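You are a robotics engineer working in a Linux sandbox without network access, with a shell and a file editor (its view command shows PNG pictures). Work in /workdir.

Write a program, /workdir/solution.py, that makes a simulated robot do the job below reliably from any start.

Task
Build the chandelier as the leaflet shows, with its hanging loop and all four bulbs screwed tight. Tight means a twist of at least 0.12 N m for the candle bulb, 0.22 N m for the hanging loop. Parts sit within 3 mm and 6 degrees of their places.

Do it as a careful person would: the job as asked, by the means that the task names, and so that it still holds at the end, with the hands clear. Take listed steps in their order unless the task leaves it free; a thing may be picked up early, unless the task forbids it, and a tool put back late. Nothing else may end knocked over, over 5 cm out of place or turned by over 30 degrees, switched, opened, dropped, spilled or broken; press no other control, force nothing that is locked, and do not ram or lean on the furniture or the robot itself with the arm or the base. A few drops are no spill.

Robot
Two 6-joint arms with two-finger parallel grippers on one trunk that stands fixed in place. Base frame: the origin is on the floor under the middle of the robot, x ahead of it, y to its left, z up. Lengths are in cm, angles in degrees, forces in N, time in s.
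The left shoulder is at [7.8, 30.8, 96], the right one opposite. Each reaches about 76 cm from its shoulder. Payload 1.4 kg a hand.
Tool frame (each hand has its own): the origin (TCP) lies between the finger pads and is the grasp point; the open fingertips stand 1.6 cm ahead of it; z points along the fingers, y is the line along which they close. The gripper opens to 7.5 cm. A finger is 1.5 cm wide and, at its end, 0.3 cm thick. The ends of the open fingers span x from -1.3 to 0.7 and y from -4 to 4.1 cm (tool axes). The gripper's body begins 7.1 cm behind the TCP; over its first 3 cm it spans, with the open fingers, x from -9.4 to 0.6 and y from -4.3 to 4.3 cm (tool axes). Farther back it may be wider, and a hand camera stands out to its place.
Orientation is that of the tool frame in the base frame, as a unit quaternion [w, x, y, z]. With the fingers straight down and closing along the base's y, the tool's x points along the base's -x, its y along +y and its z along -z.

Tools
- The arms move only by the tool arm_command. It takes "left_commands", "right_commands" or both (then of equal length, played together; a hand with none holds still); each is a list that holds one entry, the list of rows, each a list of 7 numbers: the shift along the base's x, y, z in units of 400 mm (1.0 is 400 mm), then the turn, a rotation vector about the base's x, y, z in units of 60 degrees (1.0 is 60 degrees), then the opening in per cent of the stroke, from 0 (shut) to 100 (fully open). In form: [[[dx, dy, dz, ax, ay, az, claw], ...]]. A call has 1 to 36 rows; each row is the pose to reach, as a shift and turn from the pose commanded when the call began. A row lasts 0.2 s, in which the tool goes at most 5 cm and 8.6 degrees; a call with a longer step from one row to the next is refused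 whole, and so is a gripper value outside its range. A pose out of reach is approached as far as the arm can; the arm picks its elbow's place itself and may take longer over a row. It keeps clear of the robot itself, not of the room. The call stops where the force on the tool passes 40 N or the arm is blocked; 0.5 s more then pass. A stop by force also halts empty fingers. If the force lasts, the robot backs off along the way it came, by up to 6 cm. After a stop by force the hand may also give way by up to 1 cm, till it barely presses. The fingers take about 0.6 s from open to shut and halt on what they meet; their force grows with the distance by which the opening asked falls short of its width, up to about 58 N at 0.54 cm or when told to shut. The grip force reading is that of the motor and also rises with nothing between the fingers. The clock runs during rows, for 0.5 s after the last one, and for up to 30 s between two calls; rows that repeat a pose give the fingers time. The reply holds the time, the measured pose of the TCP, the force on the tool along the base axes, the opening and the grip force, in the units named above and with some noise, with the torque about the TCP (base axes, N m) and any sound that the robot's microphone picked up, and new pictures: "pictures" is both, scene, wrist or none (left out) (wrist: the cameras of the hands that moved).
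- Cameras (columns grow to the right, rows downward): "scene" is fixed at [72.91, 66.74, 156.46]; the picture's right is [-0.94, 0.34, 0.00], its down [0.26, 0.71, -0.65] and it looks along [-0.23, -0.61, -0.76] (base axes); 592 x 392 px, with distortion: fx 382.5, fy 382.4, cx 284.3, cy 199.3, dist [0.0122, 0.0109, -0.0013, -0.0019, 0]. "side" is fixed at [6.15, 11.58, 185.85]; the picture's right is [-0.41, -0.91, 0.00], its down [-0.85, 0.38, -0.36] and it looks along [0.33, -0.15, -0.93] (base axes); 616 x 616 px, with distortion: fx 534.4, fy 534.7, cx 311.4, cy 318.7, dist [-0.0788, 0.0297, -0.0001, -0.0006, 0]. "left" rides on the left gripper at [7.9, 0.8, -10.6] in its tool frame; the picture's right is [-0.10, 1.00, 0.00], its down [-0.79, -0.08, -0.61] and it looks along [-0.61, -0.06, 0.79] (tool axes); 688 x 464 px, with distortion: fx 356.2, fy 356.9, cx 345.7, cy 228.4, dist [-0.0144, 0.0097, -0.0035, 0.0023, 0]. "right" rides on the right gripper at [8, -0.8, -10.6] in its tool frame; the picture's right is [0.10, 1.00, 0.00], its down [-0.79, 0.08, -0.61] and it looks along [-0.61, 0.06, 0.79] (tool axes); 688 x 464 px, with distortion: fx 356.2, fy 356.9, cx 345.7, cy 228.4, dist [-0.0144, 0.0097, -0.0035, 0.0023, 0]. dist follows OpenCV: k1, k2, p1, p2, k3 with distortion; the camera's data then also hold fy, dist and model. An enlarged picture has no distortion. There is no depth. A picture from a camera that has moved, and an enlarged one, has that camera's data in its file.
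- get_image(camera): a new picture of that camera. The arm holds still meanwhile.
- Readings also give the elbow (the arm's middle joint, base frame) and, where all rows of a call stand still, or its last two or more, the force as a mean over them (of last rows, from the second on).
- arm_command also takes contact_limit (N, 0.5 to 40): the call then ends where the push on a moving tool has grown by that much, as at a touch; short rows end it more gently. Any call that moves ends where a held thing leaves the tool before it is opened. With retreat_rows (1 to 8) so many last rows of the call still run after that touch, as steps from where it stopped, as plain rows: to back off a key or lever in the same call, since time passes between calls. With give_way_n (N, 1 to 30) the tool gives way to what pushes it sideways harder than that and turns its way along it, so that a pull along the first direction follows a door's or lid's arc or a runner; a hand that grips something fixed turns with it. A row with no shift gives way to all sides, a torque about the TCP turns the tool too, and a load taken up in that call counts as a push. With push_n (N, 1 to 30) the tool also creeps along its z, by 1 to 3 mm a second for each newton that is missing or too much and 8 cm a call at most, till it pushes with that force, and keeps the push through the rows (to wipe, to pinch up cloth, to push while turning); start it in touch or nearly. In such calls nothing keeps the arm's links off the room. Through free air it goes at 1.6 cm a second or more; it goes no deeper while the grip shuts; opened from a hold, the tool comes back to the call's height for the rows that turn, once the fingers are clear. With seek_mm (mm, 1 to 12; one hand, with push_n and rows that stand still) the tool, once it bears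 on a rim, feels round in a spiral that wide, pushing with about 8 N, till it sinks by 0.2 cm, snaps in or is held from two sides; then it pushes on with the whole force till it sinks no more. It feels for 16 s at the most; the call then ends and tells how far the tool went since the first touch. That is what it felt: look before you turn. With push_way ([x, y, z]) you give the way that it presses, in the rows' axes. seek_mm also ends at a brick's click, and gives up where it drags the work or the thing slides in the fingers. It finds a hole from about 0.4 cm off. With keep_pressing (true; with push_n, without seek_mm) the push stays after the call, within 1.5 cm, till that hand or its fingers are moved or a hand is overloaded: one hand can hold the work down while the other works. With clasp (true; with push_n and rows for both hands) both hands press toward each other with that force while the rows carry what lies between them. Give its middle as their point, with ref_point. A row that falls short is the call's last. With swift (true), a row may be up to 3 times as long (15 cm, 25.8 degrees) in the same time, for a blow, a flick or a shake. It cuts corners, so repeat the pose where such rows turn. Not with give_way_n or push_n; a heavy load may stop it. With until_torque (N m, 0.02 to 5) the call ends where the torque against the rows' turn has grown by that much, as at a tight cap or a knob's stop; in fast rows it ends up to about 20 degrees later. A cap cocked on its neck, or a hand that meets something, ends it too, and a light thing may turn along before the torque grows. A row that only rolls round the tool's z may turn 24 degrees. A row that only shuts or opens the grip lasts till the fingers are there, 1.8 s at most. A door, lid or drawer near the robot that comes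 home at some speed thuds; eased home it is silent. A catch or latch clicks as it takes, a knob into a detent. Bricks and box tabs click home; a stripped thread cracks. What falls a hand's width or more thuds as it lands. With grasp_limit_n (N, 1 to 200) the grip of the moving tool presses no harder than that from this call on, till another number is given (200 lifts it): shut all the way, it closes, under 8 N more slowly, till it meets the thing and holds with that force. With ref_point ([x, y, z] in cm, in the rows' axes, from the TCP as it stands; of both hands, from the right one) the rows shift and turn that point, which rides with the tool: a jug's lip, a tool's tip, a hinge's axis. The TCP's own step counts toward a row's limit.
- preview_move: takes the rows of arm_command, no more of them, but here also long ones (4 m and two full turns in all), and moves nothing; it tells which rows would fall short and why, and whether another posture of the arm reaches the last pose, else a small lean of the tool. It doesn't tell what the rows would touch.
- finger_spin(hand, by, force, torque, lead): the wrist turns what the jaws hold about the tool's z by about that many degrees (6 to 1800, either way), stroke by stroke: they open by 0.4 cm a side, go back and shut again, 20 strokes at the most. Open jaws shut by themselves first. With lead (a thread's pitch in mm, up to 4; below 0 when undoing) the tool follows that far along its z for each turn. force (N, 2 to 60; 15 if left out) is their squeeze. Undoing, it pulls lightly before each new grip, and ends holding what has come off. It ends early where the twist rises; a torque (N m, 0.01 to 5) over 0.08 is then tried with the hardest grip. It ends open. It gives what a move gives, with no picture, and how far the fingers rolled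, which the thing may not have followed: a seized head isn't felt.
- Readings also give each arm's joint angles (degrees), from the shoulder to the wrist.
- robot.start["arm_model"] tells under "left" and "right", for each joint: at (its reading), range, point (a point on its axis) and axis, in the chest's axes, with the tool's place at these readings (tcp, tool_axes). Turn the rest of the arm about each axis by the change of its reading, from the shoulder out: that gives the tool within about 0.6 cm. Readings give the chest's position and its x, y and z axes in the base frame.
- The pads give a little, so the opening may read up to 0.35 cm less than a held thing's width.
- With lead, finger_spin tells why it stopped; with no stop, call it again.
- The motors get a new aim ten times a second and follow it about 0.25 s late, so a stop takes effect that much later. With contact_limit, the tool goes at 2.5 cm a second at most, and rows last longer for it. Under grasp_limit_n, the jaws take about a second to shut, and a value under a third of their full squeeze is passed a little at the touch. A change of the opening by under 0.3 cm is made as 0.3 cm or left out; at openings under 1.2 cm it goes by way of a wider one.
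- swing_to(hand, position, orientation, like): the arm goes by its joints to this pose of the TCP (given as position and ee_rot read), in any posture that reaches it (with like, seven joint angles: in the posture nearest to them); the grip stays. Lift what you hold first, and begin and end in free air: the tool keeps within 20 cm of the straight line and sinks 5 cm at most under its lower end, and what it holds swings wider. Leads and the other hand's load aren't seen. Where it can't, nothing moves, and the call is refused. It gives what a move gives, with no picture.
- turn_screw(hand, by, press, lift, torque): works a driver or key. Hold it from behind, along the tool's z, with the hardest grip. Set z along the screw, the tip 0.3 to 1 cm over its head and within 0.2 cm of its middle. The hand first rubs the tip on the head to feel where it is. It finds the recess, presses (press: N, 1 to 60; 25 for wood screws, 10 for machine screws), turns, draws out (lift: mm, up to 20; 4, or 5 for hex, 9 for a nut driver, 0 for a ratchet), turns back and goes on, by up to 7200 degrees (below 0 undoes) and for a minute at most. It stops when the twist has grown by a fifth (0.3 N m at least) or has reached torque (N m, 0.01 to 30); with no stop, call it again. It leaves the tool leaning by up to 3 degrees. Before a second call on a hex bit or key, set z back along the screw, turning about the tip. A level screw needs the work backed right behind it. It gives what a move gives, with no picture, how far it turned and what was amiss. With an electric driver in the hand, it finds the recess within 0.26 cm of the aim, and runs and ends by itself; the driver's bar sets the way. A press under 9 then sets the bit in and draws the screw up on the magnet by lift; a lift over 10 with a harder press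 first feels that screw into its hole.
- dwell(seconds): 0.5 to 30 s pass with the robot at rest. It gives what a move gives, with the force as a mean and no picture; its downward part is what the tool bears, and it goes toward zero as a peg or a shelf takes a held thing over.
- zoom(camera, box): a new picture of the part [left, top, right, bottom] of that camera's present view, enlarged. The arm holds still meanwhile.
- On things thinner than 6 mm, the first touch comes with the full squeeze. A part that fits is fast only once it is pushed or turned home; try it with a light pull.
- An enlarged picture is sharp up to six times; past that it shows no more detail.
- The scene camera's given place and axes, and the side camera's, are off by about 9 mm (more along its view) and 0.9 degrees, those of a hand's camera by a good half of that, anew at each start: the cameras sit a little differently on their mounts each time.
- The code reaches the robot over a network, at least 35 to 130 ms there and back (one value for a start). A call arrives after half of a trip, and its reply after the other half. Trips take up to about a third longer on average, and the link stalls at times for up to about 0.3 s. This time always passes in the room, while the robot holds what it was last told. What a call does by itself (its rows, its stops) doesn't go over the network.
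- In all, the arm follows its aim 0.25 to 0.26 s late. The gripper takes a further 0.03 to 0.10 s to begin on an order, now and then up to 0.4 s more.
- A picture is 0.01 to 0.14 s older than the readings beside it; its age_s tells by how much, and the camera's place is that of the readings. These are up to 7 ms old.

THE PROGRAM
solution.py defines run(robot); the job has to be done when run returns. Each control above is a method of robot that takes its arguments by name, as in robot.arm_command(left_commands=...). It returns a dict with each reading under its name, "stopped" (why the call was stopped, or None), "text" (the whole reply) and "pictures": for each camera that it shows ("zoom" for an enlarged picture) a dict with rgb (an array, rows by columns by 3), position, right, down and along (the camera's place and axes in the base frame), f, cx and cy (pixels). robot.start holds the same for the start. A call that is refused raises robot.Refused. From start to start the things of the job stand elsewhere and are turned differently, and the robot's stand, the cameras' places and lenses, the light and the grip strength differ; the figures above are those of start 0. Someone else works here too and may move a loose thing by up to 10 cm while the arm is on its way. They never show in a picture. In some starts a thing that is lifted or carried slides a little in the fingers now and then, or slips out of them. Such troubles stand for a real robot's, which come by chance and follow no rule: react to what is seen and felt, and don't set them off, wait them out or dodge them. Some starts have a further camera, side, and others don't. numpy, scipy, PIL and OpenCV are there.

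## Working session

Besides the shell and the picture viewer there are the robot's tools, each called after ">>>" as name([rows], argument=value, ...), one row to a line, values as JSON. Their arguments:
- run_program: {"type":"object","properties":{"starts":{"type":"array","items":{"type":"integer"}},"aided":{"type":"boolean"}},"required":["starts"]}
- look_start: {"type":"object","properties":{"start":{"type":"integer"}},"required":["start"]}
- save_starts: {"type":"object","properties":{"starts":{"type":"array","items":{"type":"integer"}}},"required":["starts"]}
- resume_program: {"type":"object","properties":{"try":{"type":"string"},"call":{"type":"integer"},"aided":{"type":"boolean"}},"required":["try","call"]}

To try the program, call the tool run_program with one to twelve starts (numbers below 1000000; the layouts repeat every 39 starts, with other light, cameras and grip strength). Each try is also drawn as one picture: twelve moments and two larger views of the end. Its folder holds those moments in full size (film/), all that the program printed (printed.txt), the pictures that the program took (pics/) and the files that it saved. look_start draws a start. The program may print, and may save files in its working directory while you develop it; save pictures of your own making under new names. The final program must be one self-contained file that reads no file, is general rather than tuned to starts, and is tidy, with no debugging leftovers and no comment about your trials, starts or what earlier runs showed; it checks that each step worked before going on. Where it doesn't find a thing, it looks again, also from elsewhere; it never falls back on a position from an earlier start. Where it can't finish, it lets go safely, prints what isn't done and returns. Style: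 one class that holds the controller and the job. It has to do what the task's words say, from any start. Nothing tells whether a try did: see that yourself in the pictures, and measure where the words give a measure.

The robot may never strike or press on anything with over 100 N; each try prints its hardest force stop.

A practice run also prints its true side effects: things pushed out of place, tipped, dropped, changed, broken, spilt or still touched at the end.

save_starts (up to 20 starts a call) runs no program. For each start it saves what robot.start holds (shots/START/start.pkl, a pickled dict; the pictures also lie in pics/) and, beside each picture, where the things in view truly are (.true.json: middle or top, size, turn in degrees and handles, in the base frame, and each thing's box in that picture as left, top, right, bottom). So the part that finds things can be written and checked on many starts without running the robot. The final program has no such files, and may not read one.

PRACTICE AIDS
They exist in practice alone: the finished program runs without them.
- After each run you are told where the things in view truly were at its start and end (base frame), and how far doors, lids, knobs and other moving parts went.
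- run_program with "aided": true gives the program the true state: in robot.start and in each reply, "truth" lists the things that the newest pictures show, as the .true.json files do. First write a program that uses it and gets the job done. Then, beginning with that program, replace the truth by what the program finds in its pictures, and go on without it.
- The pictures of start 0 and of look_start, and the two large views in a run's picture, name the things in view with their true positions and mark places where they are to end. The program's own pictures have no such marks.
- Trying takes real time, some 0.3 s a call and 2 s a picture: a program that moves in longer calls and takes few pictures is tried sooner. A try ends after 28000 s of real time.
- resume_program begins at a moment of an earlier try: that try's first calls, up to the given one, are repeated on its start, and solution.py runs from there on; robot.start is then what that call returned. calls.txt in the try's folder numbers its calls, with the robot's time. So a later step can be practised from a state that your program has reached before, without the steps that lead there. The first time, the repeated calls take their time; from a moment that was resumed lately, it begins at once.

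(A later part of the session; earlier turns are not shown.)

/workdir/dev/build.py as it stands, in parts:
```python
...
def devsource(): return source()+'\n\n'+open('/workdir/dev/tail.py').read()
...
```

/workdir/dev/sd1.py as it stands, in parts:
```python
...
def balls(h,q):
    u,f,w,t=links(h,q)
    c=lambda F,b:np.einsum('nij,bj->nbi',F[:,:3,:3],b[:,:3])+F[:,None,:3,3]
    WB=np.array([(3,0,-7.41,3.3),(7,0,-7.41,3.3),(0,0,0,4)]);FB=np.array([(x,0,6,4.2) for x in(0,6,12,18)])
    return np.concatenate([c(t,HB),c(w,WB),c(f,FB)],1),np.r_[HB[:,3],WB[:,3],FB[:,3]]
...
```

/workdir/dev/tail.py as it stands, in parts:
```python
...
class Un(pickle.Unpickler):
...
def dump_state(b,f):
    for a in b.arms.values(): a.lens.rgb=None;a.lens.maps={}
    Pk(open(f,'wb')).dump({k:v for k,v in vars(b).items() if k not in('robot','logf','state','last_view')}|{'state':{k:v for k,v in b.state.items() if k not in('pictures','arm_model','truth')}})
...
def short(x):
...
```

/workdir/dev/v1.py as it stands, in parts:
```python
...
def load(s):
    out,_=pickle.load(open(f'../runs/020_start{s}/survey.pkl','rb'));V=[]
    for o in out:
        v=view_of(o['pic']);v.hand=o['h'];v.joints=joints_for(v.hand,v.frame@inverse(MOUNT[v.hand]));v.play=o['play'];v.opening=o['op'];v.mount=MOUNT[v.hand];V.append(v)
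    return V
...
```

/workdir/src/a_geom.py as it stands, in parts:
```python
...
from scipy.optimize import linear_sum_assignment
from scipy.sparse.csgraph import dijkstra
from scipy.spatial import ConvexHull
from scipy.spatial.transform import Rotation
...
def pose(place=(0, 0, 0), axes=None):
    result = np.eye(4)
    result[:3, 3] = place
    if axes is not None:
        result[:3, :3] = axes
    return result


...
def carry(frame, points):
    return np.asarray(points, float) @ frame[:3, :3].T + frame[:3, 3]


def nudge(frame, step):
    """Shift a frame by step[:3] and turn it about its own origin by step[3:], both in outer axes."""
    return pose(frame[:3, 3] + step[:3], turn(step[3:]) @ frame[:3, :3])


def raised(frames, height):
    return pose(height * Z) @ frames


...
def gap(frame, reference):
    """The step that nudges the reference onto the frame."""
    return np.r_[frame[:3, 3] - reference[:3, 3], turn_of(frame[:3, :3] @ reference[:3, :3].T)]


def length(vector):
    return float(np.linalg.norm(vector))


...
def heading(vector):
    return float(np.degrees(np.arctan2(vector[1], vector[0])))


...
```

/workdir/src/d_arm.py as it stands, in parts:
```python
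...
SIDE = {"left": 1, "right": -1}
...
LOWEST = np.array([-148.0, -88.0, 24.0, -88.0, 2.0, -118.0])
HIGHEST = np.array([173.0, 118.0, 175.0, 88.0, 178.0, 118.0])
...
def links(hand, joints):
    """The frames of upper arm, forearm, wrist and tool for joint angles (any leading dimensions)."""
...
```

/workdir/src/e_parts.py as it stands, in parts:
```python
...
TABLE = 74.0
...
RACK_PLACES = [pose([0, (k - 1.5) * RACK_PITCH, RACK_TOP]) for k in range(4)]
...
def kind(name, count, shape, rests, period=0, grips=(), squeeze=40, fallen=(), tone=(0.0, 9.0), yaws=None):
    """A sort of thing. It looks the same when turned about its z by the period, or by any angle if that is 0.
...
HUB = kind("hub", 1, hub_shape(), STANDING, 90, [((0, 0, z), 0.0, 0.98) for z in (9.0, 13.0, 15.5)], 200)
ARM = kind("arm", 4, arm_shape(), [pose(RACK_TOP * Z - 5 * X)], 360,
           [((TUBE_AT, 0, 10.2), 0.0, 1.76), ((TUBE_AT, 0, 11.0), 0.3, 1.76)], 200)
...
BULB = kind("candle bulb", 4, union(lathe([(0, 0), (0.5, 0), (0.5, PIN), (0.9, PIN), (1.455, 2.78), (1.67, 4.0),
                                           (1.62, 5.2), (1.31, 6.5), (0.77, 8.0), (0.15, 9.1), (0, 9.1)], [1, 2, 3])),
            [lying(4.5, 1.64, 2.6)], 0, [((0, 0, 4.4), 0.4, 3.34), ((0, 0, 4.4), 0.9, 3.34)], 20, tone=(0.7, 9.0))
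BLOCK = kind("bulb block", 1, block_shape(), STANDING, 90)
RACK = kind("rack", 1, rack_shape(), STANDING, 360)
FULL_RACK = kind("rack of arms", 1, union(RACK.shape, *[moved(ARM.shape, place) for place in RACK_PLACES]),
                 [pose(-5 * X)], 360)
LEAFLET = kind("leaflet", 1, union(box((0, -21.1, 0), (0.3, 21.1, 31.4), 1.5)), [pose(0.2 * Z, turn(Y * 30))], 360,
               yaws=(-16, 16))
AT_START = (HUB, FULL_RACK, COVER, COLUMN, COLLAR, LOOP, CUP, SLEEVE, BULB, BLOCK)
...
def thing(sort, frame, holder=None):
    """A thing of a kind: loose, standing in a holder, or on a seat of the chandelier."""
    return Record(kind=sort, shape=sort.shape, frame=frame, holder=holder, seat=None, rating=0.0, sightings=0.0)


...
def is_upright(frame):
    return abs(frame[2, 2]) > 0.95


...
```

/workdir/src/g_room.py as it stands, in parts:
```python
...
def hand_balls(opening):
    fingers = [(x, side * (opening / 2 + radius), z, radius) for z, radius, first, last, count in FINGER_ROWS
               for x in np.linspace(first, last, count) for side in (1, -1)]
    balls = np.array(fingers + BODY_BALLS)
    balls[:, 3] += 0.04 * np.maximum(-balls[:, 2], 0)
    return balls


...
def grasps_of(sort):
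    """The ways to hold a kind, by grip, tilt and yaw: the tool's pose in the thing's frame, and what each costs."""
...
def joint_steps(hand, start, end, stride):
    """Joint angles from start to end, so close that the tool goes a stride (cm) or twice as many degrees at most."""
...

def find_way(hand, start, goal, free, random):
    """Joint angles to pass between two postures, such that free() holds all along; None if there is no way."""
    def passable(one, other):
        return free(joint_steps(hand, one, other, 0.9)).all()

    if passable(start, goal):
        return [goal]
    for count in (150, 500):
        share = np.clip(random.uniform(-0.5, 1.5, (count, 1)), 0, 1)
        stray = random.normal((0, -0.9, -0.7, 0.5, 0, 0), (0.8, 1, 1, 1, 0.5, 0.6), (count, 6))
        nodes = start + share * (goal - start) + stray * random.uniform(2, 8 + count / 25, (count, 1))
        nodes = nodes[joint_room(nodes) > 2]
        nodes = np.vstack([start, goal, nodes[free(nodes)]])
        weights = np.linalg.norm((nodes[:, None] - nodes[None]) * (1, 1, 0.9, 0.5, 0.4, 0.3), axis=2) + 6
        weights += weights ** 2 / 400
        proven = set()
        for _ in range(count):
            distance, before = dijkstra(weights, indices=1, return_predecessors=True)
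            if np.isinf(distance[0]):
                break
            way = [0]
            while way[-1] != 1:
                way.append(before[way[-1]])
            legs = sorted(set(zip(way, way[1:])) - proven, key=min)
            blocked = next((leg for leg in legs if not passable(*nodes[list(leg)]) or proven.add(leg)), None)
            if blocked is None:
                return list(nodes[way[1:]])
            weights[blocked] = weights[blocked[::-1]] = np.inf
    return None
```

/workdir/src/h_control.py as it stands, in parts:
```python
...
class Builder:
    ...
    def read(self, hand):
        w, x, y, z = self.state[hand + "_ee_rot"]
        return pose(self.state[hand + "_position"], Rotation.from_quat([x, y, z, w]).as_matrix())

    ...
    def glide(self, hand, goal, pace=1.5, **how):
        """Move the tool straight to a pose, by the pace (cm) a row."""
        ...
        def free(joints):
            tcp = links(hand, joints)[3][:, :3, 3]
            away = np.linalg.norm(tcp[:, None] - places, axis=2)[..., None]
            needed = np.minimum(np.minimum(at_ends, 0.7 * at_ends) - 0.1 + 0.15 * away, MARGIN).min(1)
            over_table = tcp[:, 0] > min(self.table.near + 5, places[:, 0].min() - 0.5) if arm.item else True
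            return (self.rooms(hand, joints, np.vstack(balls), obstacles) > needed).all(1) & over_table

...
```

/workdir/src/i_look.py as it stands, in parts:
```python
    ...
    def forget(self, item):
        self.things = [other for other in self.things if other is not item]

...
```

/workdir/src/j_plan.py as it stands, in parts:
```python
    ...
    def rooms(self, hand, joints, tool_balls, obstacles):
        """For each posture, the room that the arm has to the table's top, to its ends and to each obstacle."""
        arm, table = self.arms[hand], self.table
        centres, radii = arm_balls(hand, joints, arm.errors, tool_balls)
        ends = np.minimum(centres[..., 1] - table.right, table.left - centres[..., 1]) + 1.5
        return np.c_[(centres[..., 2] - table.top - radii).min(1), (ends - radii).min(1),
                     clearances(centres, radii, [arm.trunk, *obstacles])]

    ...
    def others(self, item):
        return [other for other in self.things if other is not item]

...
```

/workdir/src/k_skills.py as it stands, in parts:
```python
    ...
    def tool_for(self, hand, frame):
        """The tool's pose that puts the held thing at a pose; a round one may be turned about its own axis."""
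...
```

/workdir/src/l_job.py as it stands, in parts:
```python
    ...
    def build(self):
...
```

```bash
cd /workdir; cat src/l_job.py dev/build.py dev/tail.py dev/v2.py dev/mont.py
```

```text
    # ------------------------------------------------------------ the steps

    def set_aside(self, item, places, site, reserved=()):
        plan = self.choose_spot(item, places, site, reserved)
        if np.isinf(plan.cost):
            raise Setback(f"no hand can move the {item.kind.name}")
        self.take(plan)
        self.set_down(plan)

    def in_the_way(self, site, lane):
        """The loose parts that lie where the chandelier is to stand or pass, or that it would put out of reach."""
        whole, found = self.built(site), []
        for step in self.steps[1:]:
            then = self.built(site, step[0].kind)
            for item in (item for item in self.things if item.kind is step[0].kind):
                touches = max(overlap(item, other) for other in then + whole[:5] + lane) > -1.0
                if not touches and length(middle_of(item) - site[:3, 3]) < 28:
                    rest = [other for other in self.others(item) if other is not self.hub and other.kind is not ARM]
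                    costs = [min(self.pick_costs(hand, item, item.frame, rest + more)[0].min() for hand in SIDE) for more in ([], then)]
                    touches = costs[1] > costs[0] + 3.5
                if touches:
                    found.append((item, step))
        return found

    def make_room(self, site):
        """One move toward a hub that stands at its site with nothing in the way. Returns whether all is ready."""
        count = 0 if site.stays else int(length(site.frame[:3, 3] - self.hub.frame[:3, 3]) / 2) + 2
        lane = [thing(HUB, pose(place)) for place in np.linspace(self.hub.frame[:3, 3], site.frame[:3, 3], count)[1:]]
        blocking = self.in_the_way(site.frame, lane)
        if blocking:
            costs = [min(self.pick_costs(hand, item, item.frame, self.others(item))[0].min() for hand in SIDE) for item, _ in blocking]
            self.set_aside(*blocking[int(np.argmin(costs))], site.frame, lane)
        elif not site.stays:
            self.slide_hub(self.choose_slide(site.frame))
            vars(site).update(vars(self.choose_site()))
        return site.stays and not blocking

    def mount(self, step):
        """Fit one more part of a step."""
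        plan = self.choose([place for place in step if not place.part])
        if np.isinf(plan.cost):
            self.set_aside(plan.item, [plan.seat], self.hub.frame)
            return
        self.take(plan)
        self.insert(plan)
        hand = plan.hand
        if plan.seat.twist:
            hand, tight = self.screw(plan.item)
            if not tight:
                raise Setback(f"the {plan.item.kind.name} does not get tight")
        height = self.height_of(self.look(hand), plan.item)
        if height is None or abs(height) > 0.25:
            raise Setback(f"the {plan.item.kind.name} does not sit on its seat")

    def recover(self):
        """Free the hands after a setback."""
        for hand, arm in self.arms.items():
            if arm.item:
                raise RuntimeError("holding")

    def build(self):
        if self.hub is None:
            self.survey()
        if not self.steps[0][0].part and not any(place.part for place in self.steps[0]):
            site = self.choose_site()
            for _ in range(16):
                try:
                    if self.make_room(site):
                        break
                except Setback as trouble:
                    print(trouble)
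                    self.recover()
        for step in self.steps:
            for _ in range(len(step) + 5):
                try:
                    if not all(place.part for place in step):
                        self.mount(step)
                except Setback as trouble:
                    print(trouble)
                    self.recover()
            if not all(place.part for place in step):
                break
        for hand in SIDE:
            self.park(hand)


def run(robot):
    Builder(robot).build()
import glob,sys
def source(): return ''.join(open(f).read().rstrip('\n')+'\n\n\n' for f in sorted(glob.glob('/workdir/src/*.py'))).replace('\n\n\n    ','\n\n    ').rstrip('\n')+'\n'
def devsource(): return source()+'\n\n'+open('/workdir/dev/tail.py').read()
if __name__=='__main__':
    s=source() if sys.argv[1:]==['final'] else devsource()+'\n'.join(sys.argv[1:])+'\n'
    compile(s,'solution.py','exec');open('/workdir/solution.py','w').write(s)
# ---- development tail
import pickle,time,os,traceback,functools,sys
np.set_printoptions(precision=2,suppress=True,linewidth=200)
KINDS={k:v for k,v in list(globals().items()) if isinstance(v,Record) and hasattr(v,'rests')}
class Pk(pickle.Pickler):
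    def persistent_id(s,o):
        if isinstance(o,Record):
            for k,v in KINDS.items():
                if o is v: return ('k',k)
                if o is v.shape: return ('s',k)
class Un(pickle.Unpickler):
    def persistent_load(s,p): return KINDS[p[1]] if p[0]=='k' else KINDS[p[1]].shape
def dump_state(b,f):
    for a in b.arms.values(): a.lens.rgb=None;a.lens.maps={}
    Pk(open(f,'wb')).dump({k:v for k,v in vars(b).items() if k not in('robot','logf','state','last_view')}|{'state':{k:v for k,v in b.state.items() if k not in('pictures','arm_model','truth')}})
def overlay(view,things):
    im=view.rgb[:,:,::-1].copy();block_view(view,things)
    for t in things:
        d=outline(view,t.shape,t.frame,t)
        for p in d.pixels: cv2.circle(im,tuple(np.round(p*16).astype(int)),13,(0,255,0),-1,cv2.LINE_AA,4)
    return im
def short(x):
    if isinstance(x,Record):
        if hasattr(x,'rests'): return x.name
        if hasattr(x,'holder'): return f'{x.kind.name.split()[-1]}@{middle_of(x)}'
        if hasattr(x,'mouth'): return f'seat:{x.kind.name.split()[-1]}{x.frame[:2,3]}'
        if hasattr(x,'rgb'): return 'view'
        return '{'+' '.join(f'{k}={short(v)}' for k,v in vars(x).items() if k not in('lane',))+'}'
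    if isinstance(x,np.ndarray) and x.shape==(4,4): return f'<{x[:3,3]} tilt {np.degrees(np.arccos(min(1,abs(x[2,2])))):.0f} yaw {heading(x[:3,0]):.0f}>'
    if isinstance(x,(float,np.floating)): return f'{x:.2f}'
    if isinstance(x,(list,tuple)): return '['+', '.join(short(y) for y in x[:4])+(']' if len(x)<5 else '...]')
    return str(x).replace('\n',' ')[:80]
class Dev(Builder):
    n=0;depth=0;last_view=None
    def log(s,*a):
        s.logf.write(f'{s.n:4d} {s.state["t"]:6.1f} '+' '*s.depth+' '.join(str(x) for x in a)+'\n');s.logf.flush()
    def call(s,control,**k):
        r=super().call(control,**k);s.n+=1
        more=[l for l in r['text'].split('\n') if l.strip() and not l.strip().startswith(('left','right','chest','t:','pictures'))] if control not in('zoom','get_image') else []
        if more or r.get('stopped'): s.log('!',r.get('stopped'),*more)
        return r
    def look(s,*a,**k):
        s.last_view=v=super().look(*a,**k);v.n=s.n;return v
    def follow(s,hand,path,force=None,*a,**k):
        try: return super().follow(hand,path,force,*a,**k)
        finally:
            arm=s.arms[hand];e=gap(s.read(hand),links(hand,np.array(path)[-1])[3])
            s.log('.',hand[0],len(path),s.tool(hand)[:3,3],'miss',e,'' if force is None else f'F{force}',np.array(s.state[hand+'_force']).round(0),f'op {s.state[hand+"_opening"]}',*(['tip',arm.item.frame[:3,3]-getattr(s,'mouth',np.zeros(3))] if arm.item else []))
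    def feel_in(s,hand,mouth,*a):
        s.mouth=mouth[:3,3];return super().feel_in(hand,mouth,*a)
def wrap_(name,save=False,pic=False,args=True):
    inner=getattr(Dev,name)
    def f(s,*a,**k):
        if save: dump_state(s,f'state_{s.n:04d}_{name}.pkl')
        t0=time.process_time();s.log(name,*[short(x) for x in a if args]);s.depth+=1;held={h:x.held for h,x in s.arms.items()};r='EXC'
        try:
            r=inner(s,*a,**k);return r
        except Setback as e: r='SETBACK '+str(e);raise
        finally:
            s.depth-=1;dt=time.process_time()-t0;extra=[]
            if name=='sight_held': extra=[gap(s.arms[a[0]].held,held[a[0]])]
            if name=='sight_loose': extra=[short(a[1]),round(a[1].rating,2)]
            if r is not None or extra: s.log('->',name,short(r),*extra,f'cpu {dt:.1f}' if dt>0.5 else '')
            if pic and s.last_view is not None: cv2.imwrite(f'v{s.last_view.n:04d}_{name}.jpg',overlay(s.last_view,s.things))
    setattr(Dev,name,f)
_best_fit=best_fit;CUR=[None]
def best_fit(views,shape,frames,*a,**k):
    r=_best_fit(views,shape,frames,*a,**k)
    if CUR[0] and sys._getframe(1).f_code.co_name not in('polish','discover'): CUR[0].log('fit',sys._getframe(1).f_code.co_name,f'{r[1]:.2f} share {r[2]:.2f}',gap(r[0],frames[0]))
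    return r
for _n in('survey','mount','make_room','screw','inspect'):
    if hasattr(Dev,_n): wrap_(_n,save=True,args=_n!='mount')
for _n in('choose','choose_spot','choose_strokes','choose_slide','choose_site','in_the_way','take','insert','set_down','slide_hub','feel_in','recover','comb','find_chandelier','twist','grip','sight_held'):
    if hasattr(Dev,_n): wrap_(_n,args=_n in('comb',))
for _n in('sight_loose','aim_at','height_of'): wrap_(_n,pic=True,args=False)
def run(robot):
    b=Dev(robot);b.logf=open('log.txt','w');CUR[0]=b
    if os.path.exists('/workdir/dev/resume.txt') and robot.start['t']>1:
        st=Un(open(open('/workdir/dev/resume.txt').read().strip(),'rb')).load();st.pop('state');vars(b).update(st);b.depth=0
    try: b.build()
    except BaseException: b.log(traceback.format_exc());traceback.print_exc(limit=-2)
    dump_state(b,'state_end.pkl');print('calls',b.n,'cpu',round(time.process_time()),'seated',sum(bool(p.part) for st in b.steps for p in st))
"crops of things in the survey maps: python v2.py name starts..."
from v1 import *
ALL={q.name:q for q in AT_START+(LEAFLET,RACK,ARM)}
def getmap(s):
    V,T,err=pickle.load(open(f'/tmp/map{s}.pkl','rb'));T=[thing(ALL[n],f) for n,f in T]
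    for v in V: v.maps={};block_view(v,T)
    return V,T,err
def crop(v,t,half,size=200,shape=None,edges=True):
    u,z=project(v,middle_of(t));k=size/(2*half*v.f/z);M=np.array([[k,0,size/2-k*u[0]],[0,k,size/2-k*u[1]]]);im=cv2.warpAffine(v.rgb[:,:,::-1],M,(size,size),flags=cv2.INTER_CUBIC).copy()
    d=outline(v,t.shape,t.frame,t)
    if edges:
        for p in d.pixels@M[:,:2].T+M[:,2]: cv2.circle(im,tuple(np.round(p*16).astype(int)),12,(0,255,0),-1,cv2.LINE_AA,4)
    return im
def bestviews(V,t,n):
    V=[v for v in V if outline(v,t.shape,t.frame,t).share>0.7];return sorted(V,key=lambda v:length(v.frame[:3,3]-middle_of(t)))[:n]
if __name__=='__main__':
    ims=[];lab=[]
    for s in sys.argv[4:]:
        V,T,_=getmap(s)
        for t in T:
            if sys.argv[1] in t.kind.name:
                for v in bestviews(V,t,int(sys.argv[3])): ims.append(crop(v,t,float(sys.argv[2])));lab.append(f'{s} {support(v,outline(v,t.shape,t.frame,t)):.2f}')
    mont(ims,'m1.png',8,200,lab)
import sys, cv2, numpy as np
def mont(files, out, cols=3, w=600, labels=None):
    ims=[]
    for i,f in enumerate(files):
        im = cv2.imread(f) if isinstance(f,str) else f
        s=w/im.shape[1]
        im=cv2.resize(im,None,fx=s,fy=s,interpolation=cv2.INTER_AREA if s<1 else cv2.INTER_CUBIC)
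        lab = labels[i] if labels else (f[-28:] if isinstance(f,str) else str(i))
        cv2.putText(im,lab,(3,14),cv2.FONT_HERSHEY_SIMPLEX,0.45,(0,255,255),1)
        ims.append(im)
    h=max(i.shape[0] for i in ims)
    rows=(len(ims)+cols-1)//cols
    M=np.zeros((rows*h,cols*w,3),np.uint8)
    for k,im in enumerate(ims):
        M[(k//cols)*h:(k//cols)*h+im.shape[0],(k%cols)*w:(k%cols)*w+im.shape[1]]=im[:,:w]
    cv2.imwrite(out,M)
if __name__=='__main__':
    mont(sys.argv[4:],sys.argv[1],int(sys.argv[2]),int(sys.argv[3]))
```

View /workdir/start0/pics/000_scene.png

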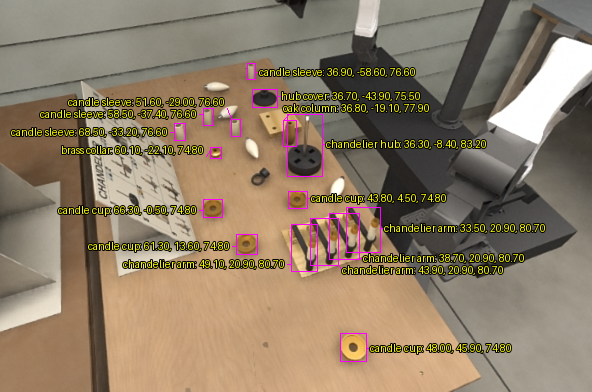

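```bash
cd /workdir; cat dev/v1.py | head -80; ls /tmp/map*.pkl; ls shots | head -50 | tr '\n' ' '
```

```text
import sys,pickle,time,json
from build import source
exec(source())
from mont import mont
np.set_printoptions(precision=2,suppress=True,linewidth=170)
NAMES={'chandelier hub':HUB,'chandelier arm':ARM,'candle cup':CUP,'candle sleeve':SLEEVE,'hub cover':COVER,'oak column':COLUMN,'brass collar':COLLAR}
def truth(s):
    T={}
    for ss in (s%39,s%39+39):
      for c in ('side','scene','left','right'):
        for t in json.load(open(f'/workdir/shots/{ss}/pics/000_{c}.true.json'))['things']: T[t['name'],tuple(t['centre'])]=t
    out=[]
    for t in T.values():
        fr=pose([*t['centre'][:2],t['foot_top_z'][0]],turn(Z*t['yaw']));out.append(thing(NAMES[t['name']],fr@pose([-4.95,0,0]) if t['name']=='chandelier arm' else fr))
    return out
def draw(view,things,label=True):
    im=view.rgb[:,:,::-1].copy()
    for t in things:
        d=outline(view,t.shape,t.frame,t)
        for p in d.pixels: cv2.circle(im,tuple(np.round(p*16).astype(int)),12,(0,255,0),-1,cv2.LINE_AA,4)
        if len(d.pixels) and label: cv2.putText(im,f'{t.kind.name.split()[-1]} {support(view,d):.2f}',tuple(d.pixels.max(0).astype(int)),0,0.5,(0,0,255),1)
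    return im
def load(s):
    out,_=pickle.load(open(f'../runs/020_start{s}/survey.pkl','rb'));V=[]
    for o in out:
        v=view_of(o['pic']);v.hand=o['h'];v.joints=joints_for(v.hand,v.frame@inverse(MOUNT[v.hand]));v.play=o['play'];v.opening=o['op'];v.mount=MOUNT[v.hand];V.append(v)
    return V
CENTRES=[np.array([x,y]) for x in np.arange(24,80,TILE) for y in np.arange(-64,70,TILE)]
def survey(s,verbose=0):
    V=load(s);errors={h:ERROR_MEAN.copy() for h in SIDE};cov={h:np.diag(ERROR_SPREAD**2) for h in SIDE};things=[];views=[];T=truth(s)
    for k,v in enumerate(V):
        t0=time.process_time();v.frame,sl=camera_slopes(v,errors[v.hand]);f0=v.frame;v.mount=nudge(MOUNT[v.hand],errors[v.hand][15:])
        register(v,things,sl@cov[v.hand]@sl.T+np.diag((3*SLACK)**2));trace(v,things,7);views.append(v);g=gap(v.frame,f0);t1=time.process_time()
        cov=adjust(views,things,errors);rate(views,things);t2=time.process_time()
        for t in things:
            if t.rating<0.33 and verbose: print('     drop',t.kind.name,middle_of(t),round(t.rating,2))
        things=[t for t in things if t.rating>=0.33]
        wanted=[(q,r) for q in AT_START for r in q.rests if sum(t.kind is q for t in things)<q.count]
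        new=discover([v],things,wanted,CENTRES,0.48) if wanted else [];t3=time.process_time();things+=new;trace(v,things,7);cov=adjust(views,things,errors,2)
        if verbose:
          print(k,g,'sup',np.round(np.mean([t.support for t in v.traces] or [0]),2),len(v.traces),'time',np.round([t1-t0,t2-t1,t3-t2],1))
          for t in new:
            d=min([length(middle_of(t)-middle_of(u)) for u in T if u.kind is t.kind] or [-1]);print('     new',t.kind.name,middle_of(t),'rating %.2f share %.2f d %.1f'%(t.rating,t.sightings,d))
        v.pic=draw(v,things);v.maps={}
    t0=time.process_time()
    for play in(5,0):
        for v in views: block_view(v,things)
        for t in things:
            if not is_upright(t.frame) and play: polish(views_of(views,t),t)
        for v in views: trace(v,things,play);v.maps={}
        adjust(views,things,errors)
    rate(views,things)
    for t in things:
        if t.rating<0.33: print('     late drop',t.kind.name,middle_of(t),round(t.rating,2))
    things=[t for t in things if t.rating>=0.33]
    wanted=[(q,r) for q in AT_START for r in q.rests if sum(t.kind is q for t in things)<q.count]
    new=discover(views,things,wanted,CENTRES,0.3) if wanted else [];things+=new
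    t1=time.process_time();L=find_leaflet(views,things);print('leaflet',[(l.frame[:3,3],round(heading(l.frame[:3,0]),1),round(l.rating,2)) for l in L],time.process_time()-t1);things+=L[:1]
    for v in views: block_view(v,things)
    r=[t for t in things if t.kind is FULL_RACK][0];b=table_bounds(views);x0,y0=r.frame[0,3]-7.8,r.frame[1,3]+4.95;print('bounds',b,round(b.near-x0,1),round(b.left-y0,1),round(b.right-y0,1))
    for t in new: print('     late new',t.kind.name,middle_of(t),round(t.rating,2))
    print(s,'final',time.process_time()-t0,[(q.name,q.count-sum(t.kind is q for t in things)) for q in AT_START if sum(t.kind is q for t in things)!=q.count])
    print('  ',' '.join(f'{t.kind.name.split()[-1]}:{t.rating:.2f}/{t.sightings:.0f}' for t in sorted(things,key=lambda t:t.kind.name)))
    A,B=[],[]
    for t in things:
        c=[u for u in T if u.kind is t.kind]
        if c: A.append(t.frame[:2,3]);B.append(min(c,key=lambda u:length(u.frame[:3,3]-t.frame[:3,3])).frame[:2,3])
    A,B=np.array(A),np.array(B);a,b=A-A.mean(0),B-B.mean(0);an=np.degrees(np.arctan2((a[:,0]*b[:,1]-a[:,1]*b[:,0]).sum(),(a*b).sum()));print('   shift',(B-A).mean(0),'turn %.2f'%an,'res',np.linalg.norm(a@turn(Z*an)[:2,:2].T-b,axis=1))
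    k=np.array([gap(v.frame,camera_slopes(v,errors[v.hand])[0]) for v in views]);print('   kin',np.abs(k).max(0),k.std(0))
    for v in views: block_view(v,things);v.pic=draw(v,things);v.maps={}
    return views,things,errors,T
if __name__=='__main__':
  for s in sys.argv[2:]:
    views,things,errors,T=survey(int(s),int(sys.argv[1]))
    pickle.dump(([Record(**{k:x for k,x in vars(v).items() if k not in('pic','blockers','traces','maps')}) for v in views],[(t.kind.name,t.frame) for t in things],errors),open(f'/tmp/map{s}.pkl','wb'))
    mont([v.pic for v in views],'m1.png',5,390)
/tmp/map1.pkl
/tmp/map13.pkl
/tmp/map17.pkl
/tmp/map2.pkl
/tmp/map3.pkl
/tmp/map7.pkl
/tmp/map8.pkl
/tmp/map9.pkl
0 1 10 11 12 13 14 15 16 17 18 19 2 3 39 4 40 41 42 43 44 45 46 47 48 49 5 50 51 52 53 54 55 56 57 58 6 7 8 9 
```

```bash
cd /workdir; cat > dev/mock.py <<'EOF'
"kinematic dry run of the plan: python mock.py map..."
import sys,pickle,time,os
from build import devsource
exec(devsource())
ALL={q.name:q for q in AT_START+(LEAFLET,RACK,ARM)}
class Rob:
    def __init__(s):
        s.start=pickle.load(open('/workdir/shots/0/start.pkl','rb'));s.st={k:v for k,v in s.start.items() if k!='pictures'};s.b=None
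        s.cmd={h:pose(s.st[h+'_position'],Rotation.from_quat(np.roll(s.st[h+'_ee_rot'],-1)).as_matrix()) for h in SIDE}
    def arm_command(s,**k):
        for h in SIDE:
            if h+'_commands' in k:
                rows=np.array(k[h+'_commands'][0]);assert len(rows)<=36
                T=[s.cmd[h]]+[nudge(s.cmd[h],r[:6]*([40]*3+[60]*3)) for r in rows]
                for a,b in zip(T,T[1:]):
                    g=gap(b,a);assert length(g[:3])<=5 and length(g[3:])<=8.6,g
                s.cmd[h]=T[-1];s.st['t']+=0.2*len(rows)+0.6
                p=s.b.wish if s.b.wish is not None else T[-1]
                s.st[h+'_position']=list(p[:3,3]);s.st[h+'_ee_rot']=list(np.roll(Rotation.from_matrix(p[:3,:3]).as_quat(),1))
                s.st[h+'_opening']=max(rows[-1,6]*.075,s.b.width)
        return dict(s.st,stopped=None,text='')
class Mock(Dev):
    wish=None;width=0;strokes=0
    def follow(s,hand,path,*a,**k):
        s.wish=links(hand,np.array(path)[-1])[3];return super().follow(hand,path,*a,**k)
    def close_on(s,plan):
        s.width=grasps_of(plan.item.kind).width-.1;super().close_on(plan)
    def grip(s,hand,*a):
        s.wish=s.read(hand);return super().grip(hand,*a)
    def look(s,*a,**k): s.state['t']+=0;s.pics+=1
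    def sight_loose(s,h,i): s.pics+=1;return True
    def sight_held(s,*a): pass
    def sight_base(s,v,base,*a): return base.frame
    def height_of(s,v,item): return 0.0
    def feel_in(s,hand,mouth,sunk):
        s.glide(hand,s.tool_for(hand,raised(mouth,-0.4)));return True
    def twist(s,h):
        s.strokes+=1;return 1.0*(s.strokes%6==0)
def mock(n):
    V,T,err=pickle.load(open(f'/tmp/map{n}.pkl','rb'));del V
    r=Rob();b=r.b=Mock(r);b.pics=0;b.logf=open(f'/tmp/mock{n}.txt','w');CUR[0]=b
    b.things=[thing(ALL[q],f) for q,f in T]
    full=[t for t in b.things if t.kind is FULL_RACK][0];b.forget(full);rack=thing(RACK,full.frame);b.things+=[rack]+[thing(ARM,rack.frame@p,rack) for p in RACK_PLACES]
    for t in b.things:
        if t.kind is BULB and is_upright(t.frame): t.holder=[u for u in b.things if u.kind is BLOCK][0]
    b.hub=[t for t in b.things if t.kind is HUB][0]
    x0,y0=full.frame[0,3]-7.8,full.frame[1,3]+4.95;b.table=Record(near=x0-7.5,left=y0+39,right=y0-90.5,top=TABLE)
    for h in SIDE: b.arms[h].errors=err[h]
    return b
if __name__=='__main__':
  os.chdir('/tmp')
  for n in sys.argv[1:]:
    b=mock(n);t0=time.process_time()
    try: b.build()
    except BaseException: traceback.print_exc(limit=-3)
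    print(n,'calls',b.n,'t',round(b.state['t']),'pics',b.pics,'cpu',round(time.process_time()-t0),'seated',sum(bool(p.part) for st in b.steps for p in st))
EOF
cd dev; timeout 500 python mock.py 1; grep -v ' \. ' /tmp/mock1.txt | cut -c1-220 | head -60
```

```text
there is no free way for the right arm
1 calls 84 t 161 pics 21 cpu 23 seated 3
   0    0.0 choose_site
   0    0.0  choose_strokes
   0    0.0  -> choose_strokes {cost=2.40 hand=right tilt=0.00 opening=5.54 low=280.00 high=520.00 entry=305.00} 
   0    0.0  choose_strokes
   0    0.0  -> choose_strokes {cost=3.21 hand=left tilt=8.00 opening=4.94 low=210.00 high=440.00 entry=325.00} 
   0    0.0  choose_strokes
   0    0.0  -> choose_strokes {cost=2.13 hand=left tilt=0.00 opening=4.94 low=185.00 high=425.00 entry=400.00} 
   0    0.0  choose_strokes
   0    0.0  -> choose_strokes {cost=2.94 hand=right tilt=8.00 opening=4.94 low=285.00 high=520.00 entry=345.00} 
   0    0.0  choose_strokes
   0    0.0  -> choose_strokes {cost=2.12 hand=right tilt=0.00 opening=4.94 low=260.00 high=500.00 entry=290.00} 
   0    0.0  choose_slide
   0    0.0  -> choose_slide {cost=1.37 item=hub@[53.65 -9.38 83.2 ] hand=right grasp=<[ 0.  0. 13.] tilt 23 yaw 105> opening=3.38 goal=<[32.24 -6.   74.  ] tilt 0 yaw 45>} 
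   0    0.0  choose_strokes
   0    0.0  -> choose_strokes {cost=2.35 hand=right tilt=0.00 opening=5.54 low=275.00 high=520.00 entry=300.00} 
   0    0.0  choose_strokes
   0    0.0  -> choose_strokes {cost=2.25 hand=right tilt=0.00 opening=4.94 low=280.00 high=520.00 entry=295.00} 
   0    0.0  choose_strokes
   0    0.0  -> choose_strokes {cost=2.12 hand=right tilt=0.00 opening=4.94 low=300.00 high=540.00 entry=375.00} 
   0    0.0  choose_strokes
   0    0.0  -> choose_strokes {cost=4.82 hand=right tilt=0.00 opening=4.94 low=270.00 high=370.00 entry=335.00} 
   0    0.0  choose_strokes
   0    0.0  -> choose_strokes {cost=2.16 hand=right tilt=0.00 opening=4.94 low=260.00 high=495.00 entry=285.00} 
   0    0.0  choose_slide
   0    0.0  -> choose_slide {cost=1.37 item=hub@[53.65 -9.38 83.2 ] hand=right grasp=<[ 0.  0. 13.] tilt 23 yaw 105> opening=3.38 goal=<[32.24 -9.   74.  ] tilt 0 yaw 45>} 
   0    0.0  choose_strokes
   0    0.0  -> choose_strokes {cost=2.42 hand=right tilt=0.00 opening=5.54 low=280.00 high=520.00 entry=300.00} 
   0    0.0  choose_strokes
   0    0.0  -> choose_strokes {cost=4.72 hand=left tilt=16.00 opening=4.94 low=230.00 high=390.00 entry=325.00} 
   0    0.0  choose_strokes
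   0    0.0  -> choose_strokes {cost=2.14 hand=left tilt=0.00 opening=4.94 low=190.00 high=430.00 entry=405.00} 
   0    0.0  choose_strokes
   0    0.0  -> choose_strokes {cost=2.94 hand=right tilt=8.00 opening=4.94 low=280.00 high=515.00 entry=405.00} 
   0    0.0  choose_strokes
   0    0.0  -> choose_strokes {cost=2.14 hand=right tilt=0.00 opening=4.94 low=260.00 high=500.00 entry=285.00} 
   0    0.0  choose_slide
   0    0.0  -> choose_slide {cost=1.27 item=hub@[53.65 -9.38 83.2 ] hand=right grasp=<[ 0.  0. 13.] tilt 23 yaw 120> opening=3.38 goal=<[35.24 -6.   74.  ] tilt 0 yaw 45>} 
   0    0.0 -> choose_site {cost=14.78 frame=<[32.24 -6.   74.  ] tilt 0 yaw 45> stays=False} cpu 2.8
   0    0.0 make_room {cost=14.78 frame=<[32.24 -6.   74.  ] tilt 0 yaw 45> stays=False}
   0    0.0  in_the_way
   0    0.0  -> in_the_way [[loop@[ 41.78 -16.9   75.02], [seat:loop[0. 0.]]], [cup@[31.76  1.16 74.85], [seat:cup[9.6 0. ], seat:cup[9.6 0. ], seat:cup[9.6 0. ], seat:cup[9.6 0. ]]], [bulb@[ 32.09 -14.64  75.64], [seat:
   0    0.0  choose_spot
   0    0.0  -> choose_spot {cost=3.22 item=cup@[31.76  1.16 74.85] hand=left grasp=<[0. 0. 2.] tilt 0 yaw 75> opening=7.70 goal=<[41.24 34.5  74.  ] tilt 0 yaw 105>} 
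   0    0.0  take
   4    9.4   grip
   5   10.2   -> grip 5.20 
   6   11.6  set_down
   9   18.8   grip
  10   19.6   -> grip 6.50 
  11   21.0 -> make_room False cpu 1.2
  11   21.0 make_room {cost=14.78 frame=<[32.24 -6.   74.  ] tilt 0 yaw 45> stays=False}
  11   21.0  in_the_way
  11   21.0  -> in_the_way [[loop@[ 41.78 -16.9   75.02], [seat:loop[0. 0.]]], [bulb@[ 32.09 -14.64  75.64], [seat:bulb[9.6 0. ], seat:bulb[9.6 0. ], seat:bulb[9.6 0. ], seat:bulb[9.6 0. ]]]] 
  11   21.0  choose_spot
  11   21.0  -> choose_spot {cost=6.83 item=bulb@[ 32.09 -14.64  75.64] hand=left grasp=<[-0.64 -0.    5.04] tilt 45 yaw 0> opening=5.74 goal=<[36.4  48.84 75.84] tilt 87 yaw 75>} cpu 3.0
  11   21.0  take
  14   28.0   grip
  15   28.8   -> grip 3.24 
  16   30.2  set_down
  19   38.4   gripTraceback (most recent call last):
  File "<string>", line 2032, in f
  File "<string>", line 1798, in insert
  File "<string>", line 1286, in travel
Setback: there is no free way for the right arm

During handling of the above exception, another exception occurred:

Traceback (most recent call last):
  File "<string>", line 1965, in build
  File "<string>", line 2032, in f
  File "<string>", line 1944, in recover
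RuntimeError: holding
```

```bash
cd /workdir/dev; python - <<'EOF'
s=open('tail.py').read()
s=s.replace("""    def log(s,*a):
""","""    quiet=0
    def log(s,*a):
        if s.quiet: return
""")
s=s.replace("""s.depth+=1;held=""","""s.depth+=1;s.quiet+=name=='choose_site';held=""")
s=s.replace("""s.depth-=1;dt=""","""s.depth-=1;s.quiet-=name=='choose_site';dt=""")
s=s.replace("""        if save: dump_state(s,f'state_{s.n:04d}_{name}.pkl')
        t0=time.process_time();s.log(name,*[short(x) for x in a if args]);""","""        if save: dump_state(s,f'state_{s.n:04d}_{name}.pkl')
        t0=time.process_time()
        if not name.startswith(('choose','in_the','grip','twist','sight','height','aim')): s.log(name,*[short(x) for x in a if args])
        """)
s=s.replace("return f'seat:{x.kind.name.split()[-1]}{x.frame[:2,3]}'","return f'seat:{x.kind.name.split()[-1]}{round(heading((x.base or x).frame[:3,0]))}'")
open('tail.py','w').write(s)
EOF
cut -c1-230 /tmp/mock1.txt | tail -32
```

```text
  68  127.2   . l 3 [27.75 20.67 86.3 ] miss [0. 0. 0. 0. 0. 0.]  [-0.  0.  0.] op 4.16
  69  128.4   . l 3 [27.75 20.67 84.8 ] miss [ 0.  0.  0. -0. -0.  0.]  [-0.  0.  0.] op 4.16
  69  128.4   grip
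  70  129.2   -> grip 1.66 
  71  131.0   . l 6 [27.73 20.63 92.6 ] miss [0. 0. 0. 0. 0. 0.]  [-0.  0.  0.] op 1.66 tip [27.73 11.07 82.4 ]
  71  131.0  insert
  72  137.2   . l 28 [ 41.14 -14.91  88.26] miss [ 0.  0.  0. -0. -0.  0.]  [-0.  0.  0.] op 1.66 tip [34.29 -8.17 78.06]
  72  137.2   aim_at
  72  137.2   -> aim_at <[34.35 -8.13 74.  ] tilt 0 yaw -45> 
  73  138.2   . l 2 [ 41.14 -14.91  87.06] miss [ 0.  0.  0.  0.  0. -0.]  [-0.  0.  0.] op 1.66 tip [34.35 -8.12 76.86]
  74  139.0   . l 1 [ 41.14 -14.91  85.86] miss [ 0.  0.  0. -0.  0.  0.]  [-0.  0.  0.] op 1.66 tip [34.35 -8.12 75.66]
  75  140.2   . l 3 [ 41.14 -14.91  84.35] miss [ 0.  0.  0. -0. -0. -0.] F[-0.  -0.  -0.5] [-0.  0.  0.] op 1.66 tip [34.35 -8.12 74.15]
  76  141.0   . l 1 [ 41.14 -14.91  84.35] miss [ 0.  0.  0. -0.  0. -0.] F[-0.  -0.  -0.5] [-0.  0.  0.] op 1.66 tip [34.35 -8.12 74.15]
  76  141.0   grip
  77  141.8   -> grip 2.96 
  78  143.2   . l 4 [ 41.11 -14.93  89.15] miss [ 0.  0.  0. -0.  0.  0.]  [-0.  0.  0.] op 2.96
  78  143.2 mount
  78  143.2  choose
  78  143.2  -> choose {cost=6.33 item=arm@[38.14 16.02 80.7 ] seat=seat:arm[-3.  0.] hand=right grasp=<[ 9.6  0.  10.2] tilt 45 yaw 30> opening=4.16 drop=0.15 yaw=0.00} 
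  78  143.2  take
  79  150.0   . l 31 [ 16.22  41.77 104.22] miss [ 0.  0.  0. -0.  0.  0.]  [-0.  0.  0.] op 2.96
  80  156.8   . r 31 [38.15 20.65 89.6 ] miss [ 0.  0.  0. -0. -0.  0.]  [ 0. -0. -0.] op 4.16
  81  158.0   . r 3 [38.15 20.64 86.3 ] miss [ 0.  0.  0. -0. -0.  0.]  [ 0. -0. -0.] op 4.16
  82  159.2   . r 3 [38.15 20.64 84.8 ] miss [0. 0. 0. 0. 0. 0.]  [ 0. -0. -0.] op 4.16
  82  159.2   grip
  83  160.0   -> grip 1.66 
  84  161.4   . r 4 [38.13 20.66 90.47] miss [ 0.  0.  0.  0.  0. -0.]  [ 0. -0. -0.] op 1.66 tip [38.13 11.04 80.27]
  84  161.4  insert
  84  161.4  -> insert SETBACK there is no free way for the right arm cpu 3.3
  84  161.4 -> mount SETBACK there is no free way for the right arm cpu 3.6
  84  161.4 recover
  84  161.4 -> recover EXC 
```

```bash
cd /workdir/dev; cat > m1.py <<'EOF'
from mock import *
import mock as M
os.chdir('/tmp')
b=mock(sys.argv[1]);st=Un(open(sys.argv[2],'rb')).load();vars(b).update(st);b.robot.st.update(st['state'])
for h in SIDE: b.robot.cmd[h]=b.arms[h].aimed
_f=M.find_way
def fw(hand,start,goal,free,random):
    r=_f(hand,start,goal,free,random)
    if r is None:
        print(hand,start,goal,free(np.array([start,goal])));p=joint_steps(hand,start,goal,0.9);print(free(p)*1)
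        arm=b.arms[hand];balls=[hand_balls(b.state[hand+'_opening'])]
        if arm.item: sk=carry(arm.held,arm.item.shape.skin);balls.append(np.c_[sk,np.full(len(sk),.2)])
        obs=b.others(arm.item);R=b.rooms(hand,p,np.vstack(balls),obs);names=['table','ends','trunk']+[short(o) for o in obs]
        for k in np.flatnonzero(R.min(0)<2.4): print(names[k],R[::3,k].round(1))
    return r
M.find_way=fw
try: b.build()
except Exception as e: print(repr(e))
EOF
python m1.py 1 /tmp/state_0078_mount.pkl
```

```text
right [ 44.72  71.4   26.62  62.29  46.34 108.09] [ 56.03  40.63  94.71  83.24 102.86 -16.31] [ True  True]
[1 1 1 1 1 1 1 1 1 1 1 1 1 0 0 0 0 0 0 0 0 0 0 0 0 0 0 0 0 0 0 0 0 0 0 0 0 0 0 0 0 0 0 0 0 0 0 0 0 0 0 0 0 0 0 0 0 0 0 0 0 0 0 0 0 0 0 0 0 0 0 0 0 0 0 0 0 0 0 0 0 0 0 0 0 0 0 0 0 0 0 1 1]
table [ 5.8  5.1  4.4  3.8  3.2  2.6  2.1  1.6  1.2  0.8  0.5  0.2 -0.  -0.2 -0.4 -0.5 -0.5 -0.5 -0.5 -0.4 -0.3 -0.1  0.1  0.3  0.6  1.   1.4  1.8  2.3  2.9  3.5]
trunk [4.  4.  4.  4.  4.  3.9 2.7 1.6 0.5 0.1 0.5 1.3 2.4 3.7 4.  4.  4.  4.  4.  4.  4.  4.  4.  4.  4.  4.  4.  4.  4.  4.  4. ]
hub@[32.23 -6.   83.2 ] [ 9.   9.   9.   9.   8.7  8.4  7.1  7.1  6.7  6.1  5.6  5.2  4.7  4.3  3.7  3.2  2.7  2.   1.4  0.9  0.3 -0.3 -0.7 -0.7 -0.4 -0.4 -0.4 -0.3 -0.2 -0.5  0.6]
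rack@[35.54 15.2  75.5 ] [ 4.4  3.9  3.4  3.   2.6  2.   1.4  0.6  0.  -1.  -1.4 -1.5 -0.8 -0.3  0.8  2.   3.2  4.4  5.7  5.1  5.1  5.1  5.1  5.1  5.1  5.1  5.1  5.1  5.1  9.   9. ]
arm@[26.59 -0.37 80.1 ] [ 9.   9.   9.   9.   9.   9.   9.   8.8  8.8  8.8  7.7  7.3  6.1  4.9  3.5  2.1  0.8  0.   0.1 -0.6 -0.5 -0.7 -0.   0.4  1.1  1.2  1.2  1.3  1.3  1.3  1.3]
arm@[37.87 -0.37 80.1 ] [ 5.9  4.5  4.   3.7  3.2  2.5  1.9  1.3  0.8  0.4  0.1  0.1  0.2  0.2  0.2 -0.  -0.2 -0.1 -0.1 -0.  -0.1 -0.1 -0.   0.   0.1  0.1  0.3  0.6  0.9  1.9  3. ]
arm@[ 37.87 -11.64  80.1 ] [9.  9.  9.  9.  9.  9.  9.  9.  9.  9.  9.  9.  9.  9.  7.4 6.7 5.8 4.8 4.2 3.7 3.1 2.7 2.4 2.  1.6 1.3 1.2 0.8 1.  1.1 1.3]
there is no free way for the right arm
RuntimeError('holding')
```

```bash
cd /workdir; python - <<'EOF'
s=open('src/g_room.py').read()
i=s.index('def find_way')
s=s[:i]+'''def find_way(hand, start, goal, free, random):
    """Joint angles to pass between two postures, such that free() holds all along; None if there is no way."""
    def grow(tree, target):
        """Extend the tree's nearest branch toward a target. Returns whether it has got there."""
        branch = min(tree, key=lambda branch: length((branch[-1] - target) * (1, 1, 0.9, 0.5, 0.4, 0.3)))
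        steps = joint_steps(hand, branch[-1], target, 0.9)
        count = np.r_[free(steps), False].argmin()
        if count == len(steps) or count > 2:
            tree.append(branch + [target if count == len(steps) else steps[2 * count // 3]])
        return count == len(steps)

    trees = [[start]], [[goal]]
    if grow(trees[0], goal):
        return [goal]
    for attempt in range(500):
        tree, other = trees[attempt % 2], trees[1 - attempt % 2]
        near = tree[random.integers(len(tree))][-1]
        stray = random.normal((0, -0.7, -0.3, 0.3, 0, 0), (0.8, 1, 1.3, 1, 0.6, 1.0)) * random.uniform(3, 15)
        known = len(tree)
        grow(tree, np.clip(near + random.uniform(0, 0.4) * (other[0][0] - near) + stray, LOWEST + 2, HIGHEST - 2))
        if len(tree) > known and grow(other, tree[-1][-1]):
            way = trees[0][-1] + trees[1][-1][-2::-1]
            break
    else:
        return None
    for _ in range(8 * len(way)):
        first, last = np.sort(random.uniform(-0.3, len(way) - 0.7, 2).clip(0, len(way) - 1))
        ends = [np.array([np.interp(at, range(len(way)), angles) for angles in np.transpose(way)]) for at in (first, last)]
        if np.ceil(last) - np.floor(first) > 1 and free(joint_steps(hand, *ends, 0.9)).all():
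            way = way[:int(np.ceil(first))] + ends + way[int(last) + 1:]
    return way[1:]
'''
open('src/g_room.py','w').write(s)
s=open('src/a_geom.py').read().replace("from scipy.sparse.csgraph import dijkstra\n","")
open('src/a_geom.py','w').write(s)
EOF
cd dev; (timeout 560 python mock.py 1 2 3 7 > /tmp/o1.txt 2>&1 &); timeout 560 python mock.py 8 9 13 17; cat /tmp/o1.txt
```

```text
there is no free way for the right arm
8 calls 53 t 96 pics 12 cpu 15 seated 3
9 calls 483 t 1154 pics 79 cpu 46 seated 20
no hand can move the hanging loop
no hand can move the hanging loop
no hand can move the hanging loop
no hand can move the hanging loop
no hand can move the hanging loop
no hand can move the hanging loop
13 calls 129 t 247 pics 32 cpu 41 seated 7
no hand can move the candle bulb
no hand can move the candle bulb
no hand can move the candle bulb
no hand can move the candle bulb
no hand can move the candle bulb
no hand can move the candle bulb
17 calls 407 t 931 pics 72 cpu 30 seated 19
Traceback (most recent call last):
  File "<string>", line 2037, in f
  File "<string>", line 1799, in insert
  File "<string>", line 1287, in travel
Setback: there is no free way for the right arm

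During handling of the above exception, another exception occurred:

Traceback (most recent call last):
  File "<string>", line 1966, in build
  File "<string>", line 2037, in f
  File "<string>", line 1945, in recover
RuntimeError: holding
Traceback (most recent call last):
  File "<string>", line 2037, in f
  File "<string>", line 1799, in insert
  File "<string>", line 1287, in travel
Setback: there is no free way for the left arm

During handling of the above exception, another exception occurred:

Traceback (most recent call last):
  File "<string>", line 1966, in build
  File "<string>", line 2037, in f
  File "<string>", line 1945, in recover
RuntimeError: holdingTraceback (most recent call last):
  File "<string>", line 2037, in f
  File "<string>", line 1799, in insert
  File "<string>", line 1287, in travel
Setback: there is no free way for the right arm

During handling of the above exception, another exception occurred:

Traceback (most recent call last):
  File "<string>", line 1966, in build
  File "<string>", line 2037, in f
  File "<string>", line 1945, in recover
RuntimeError: holding
```

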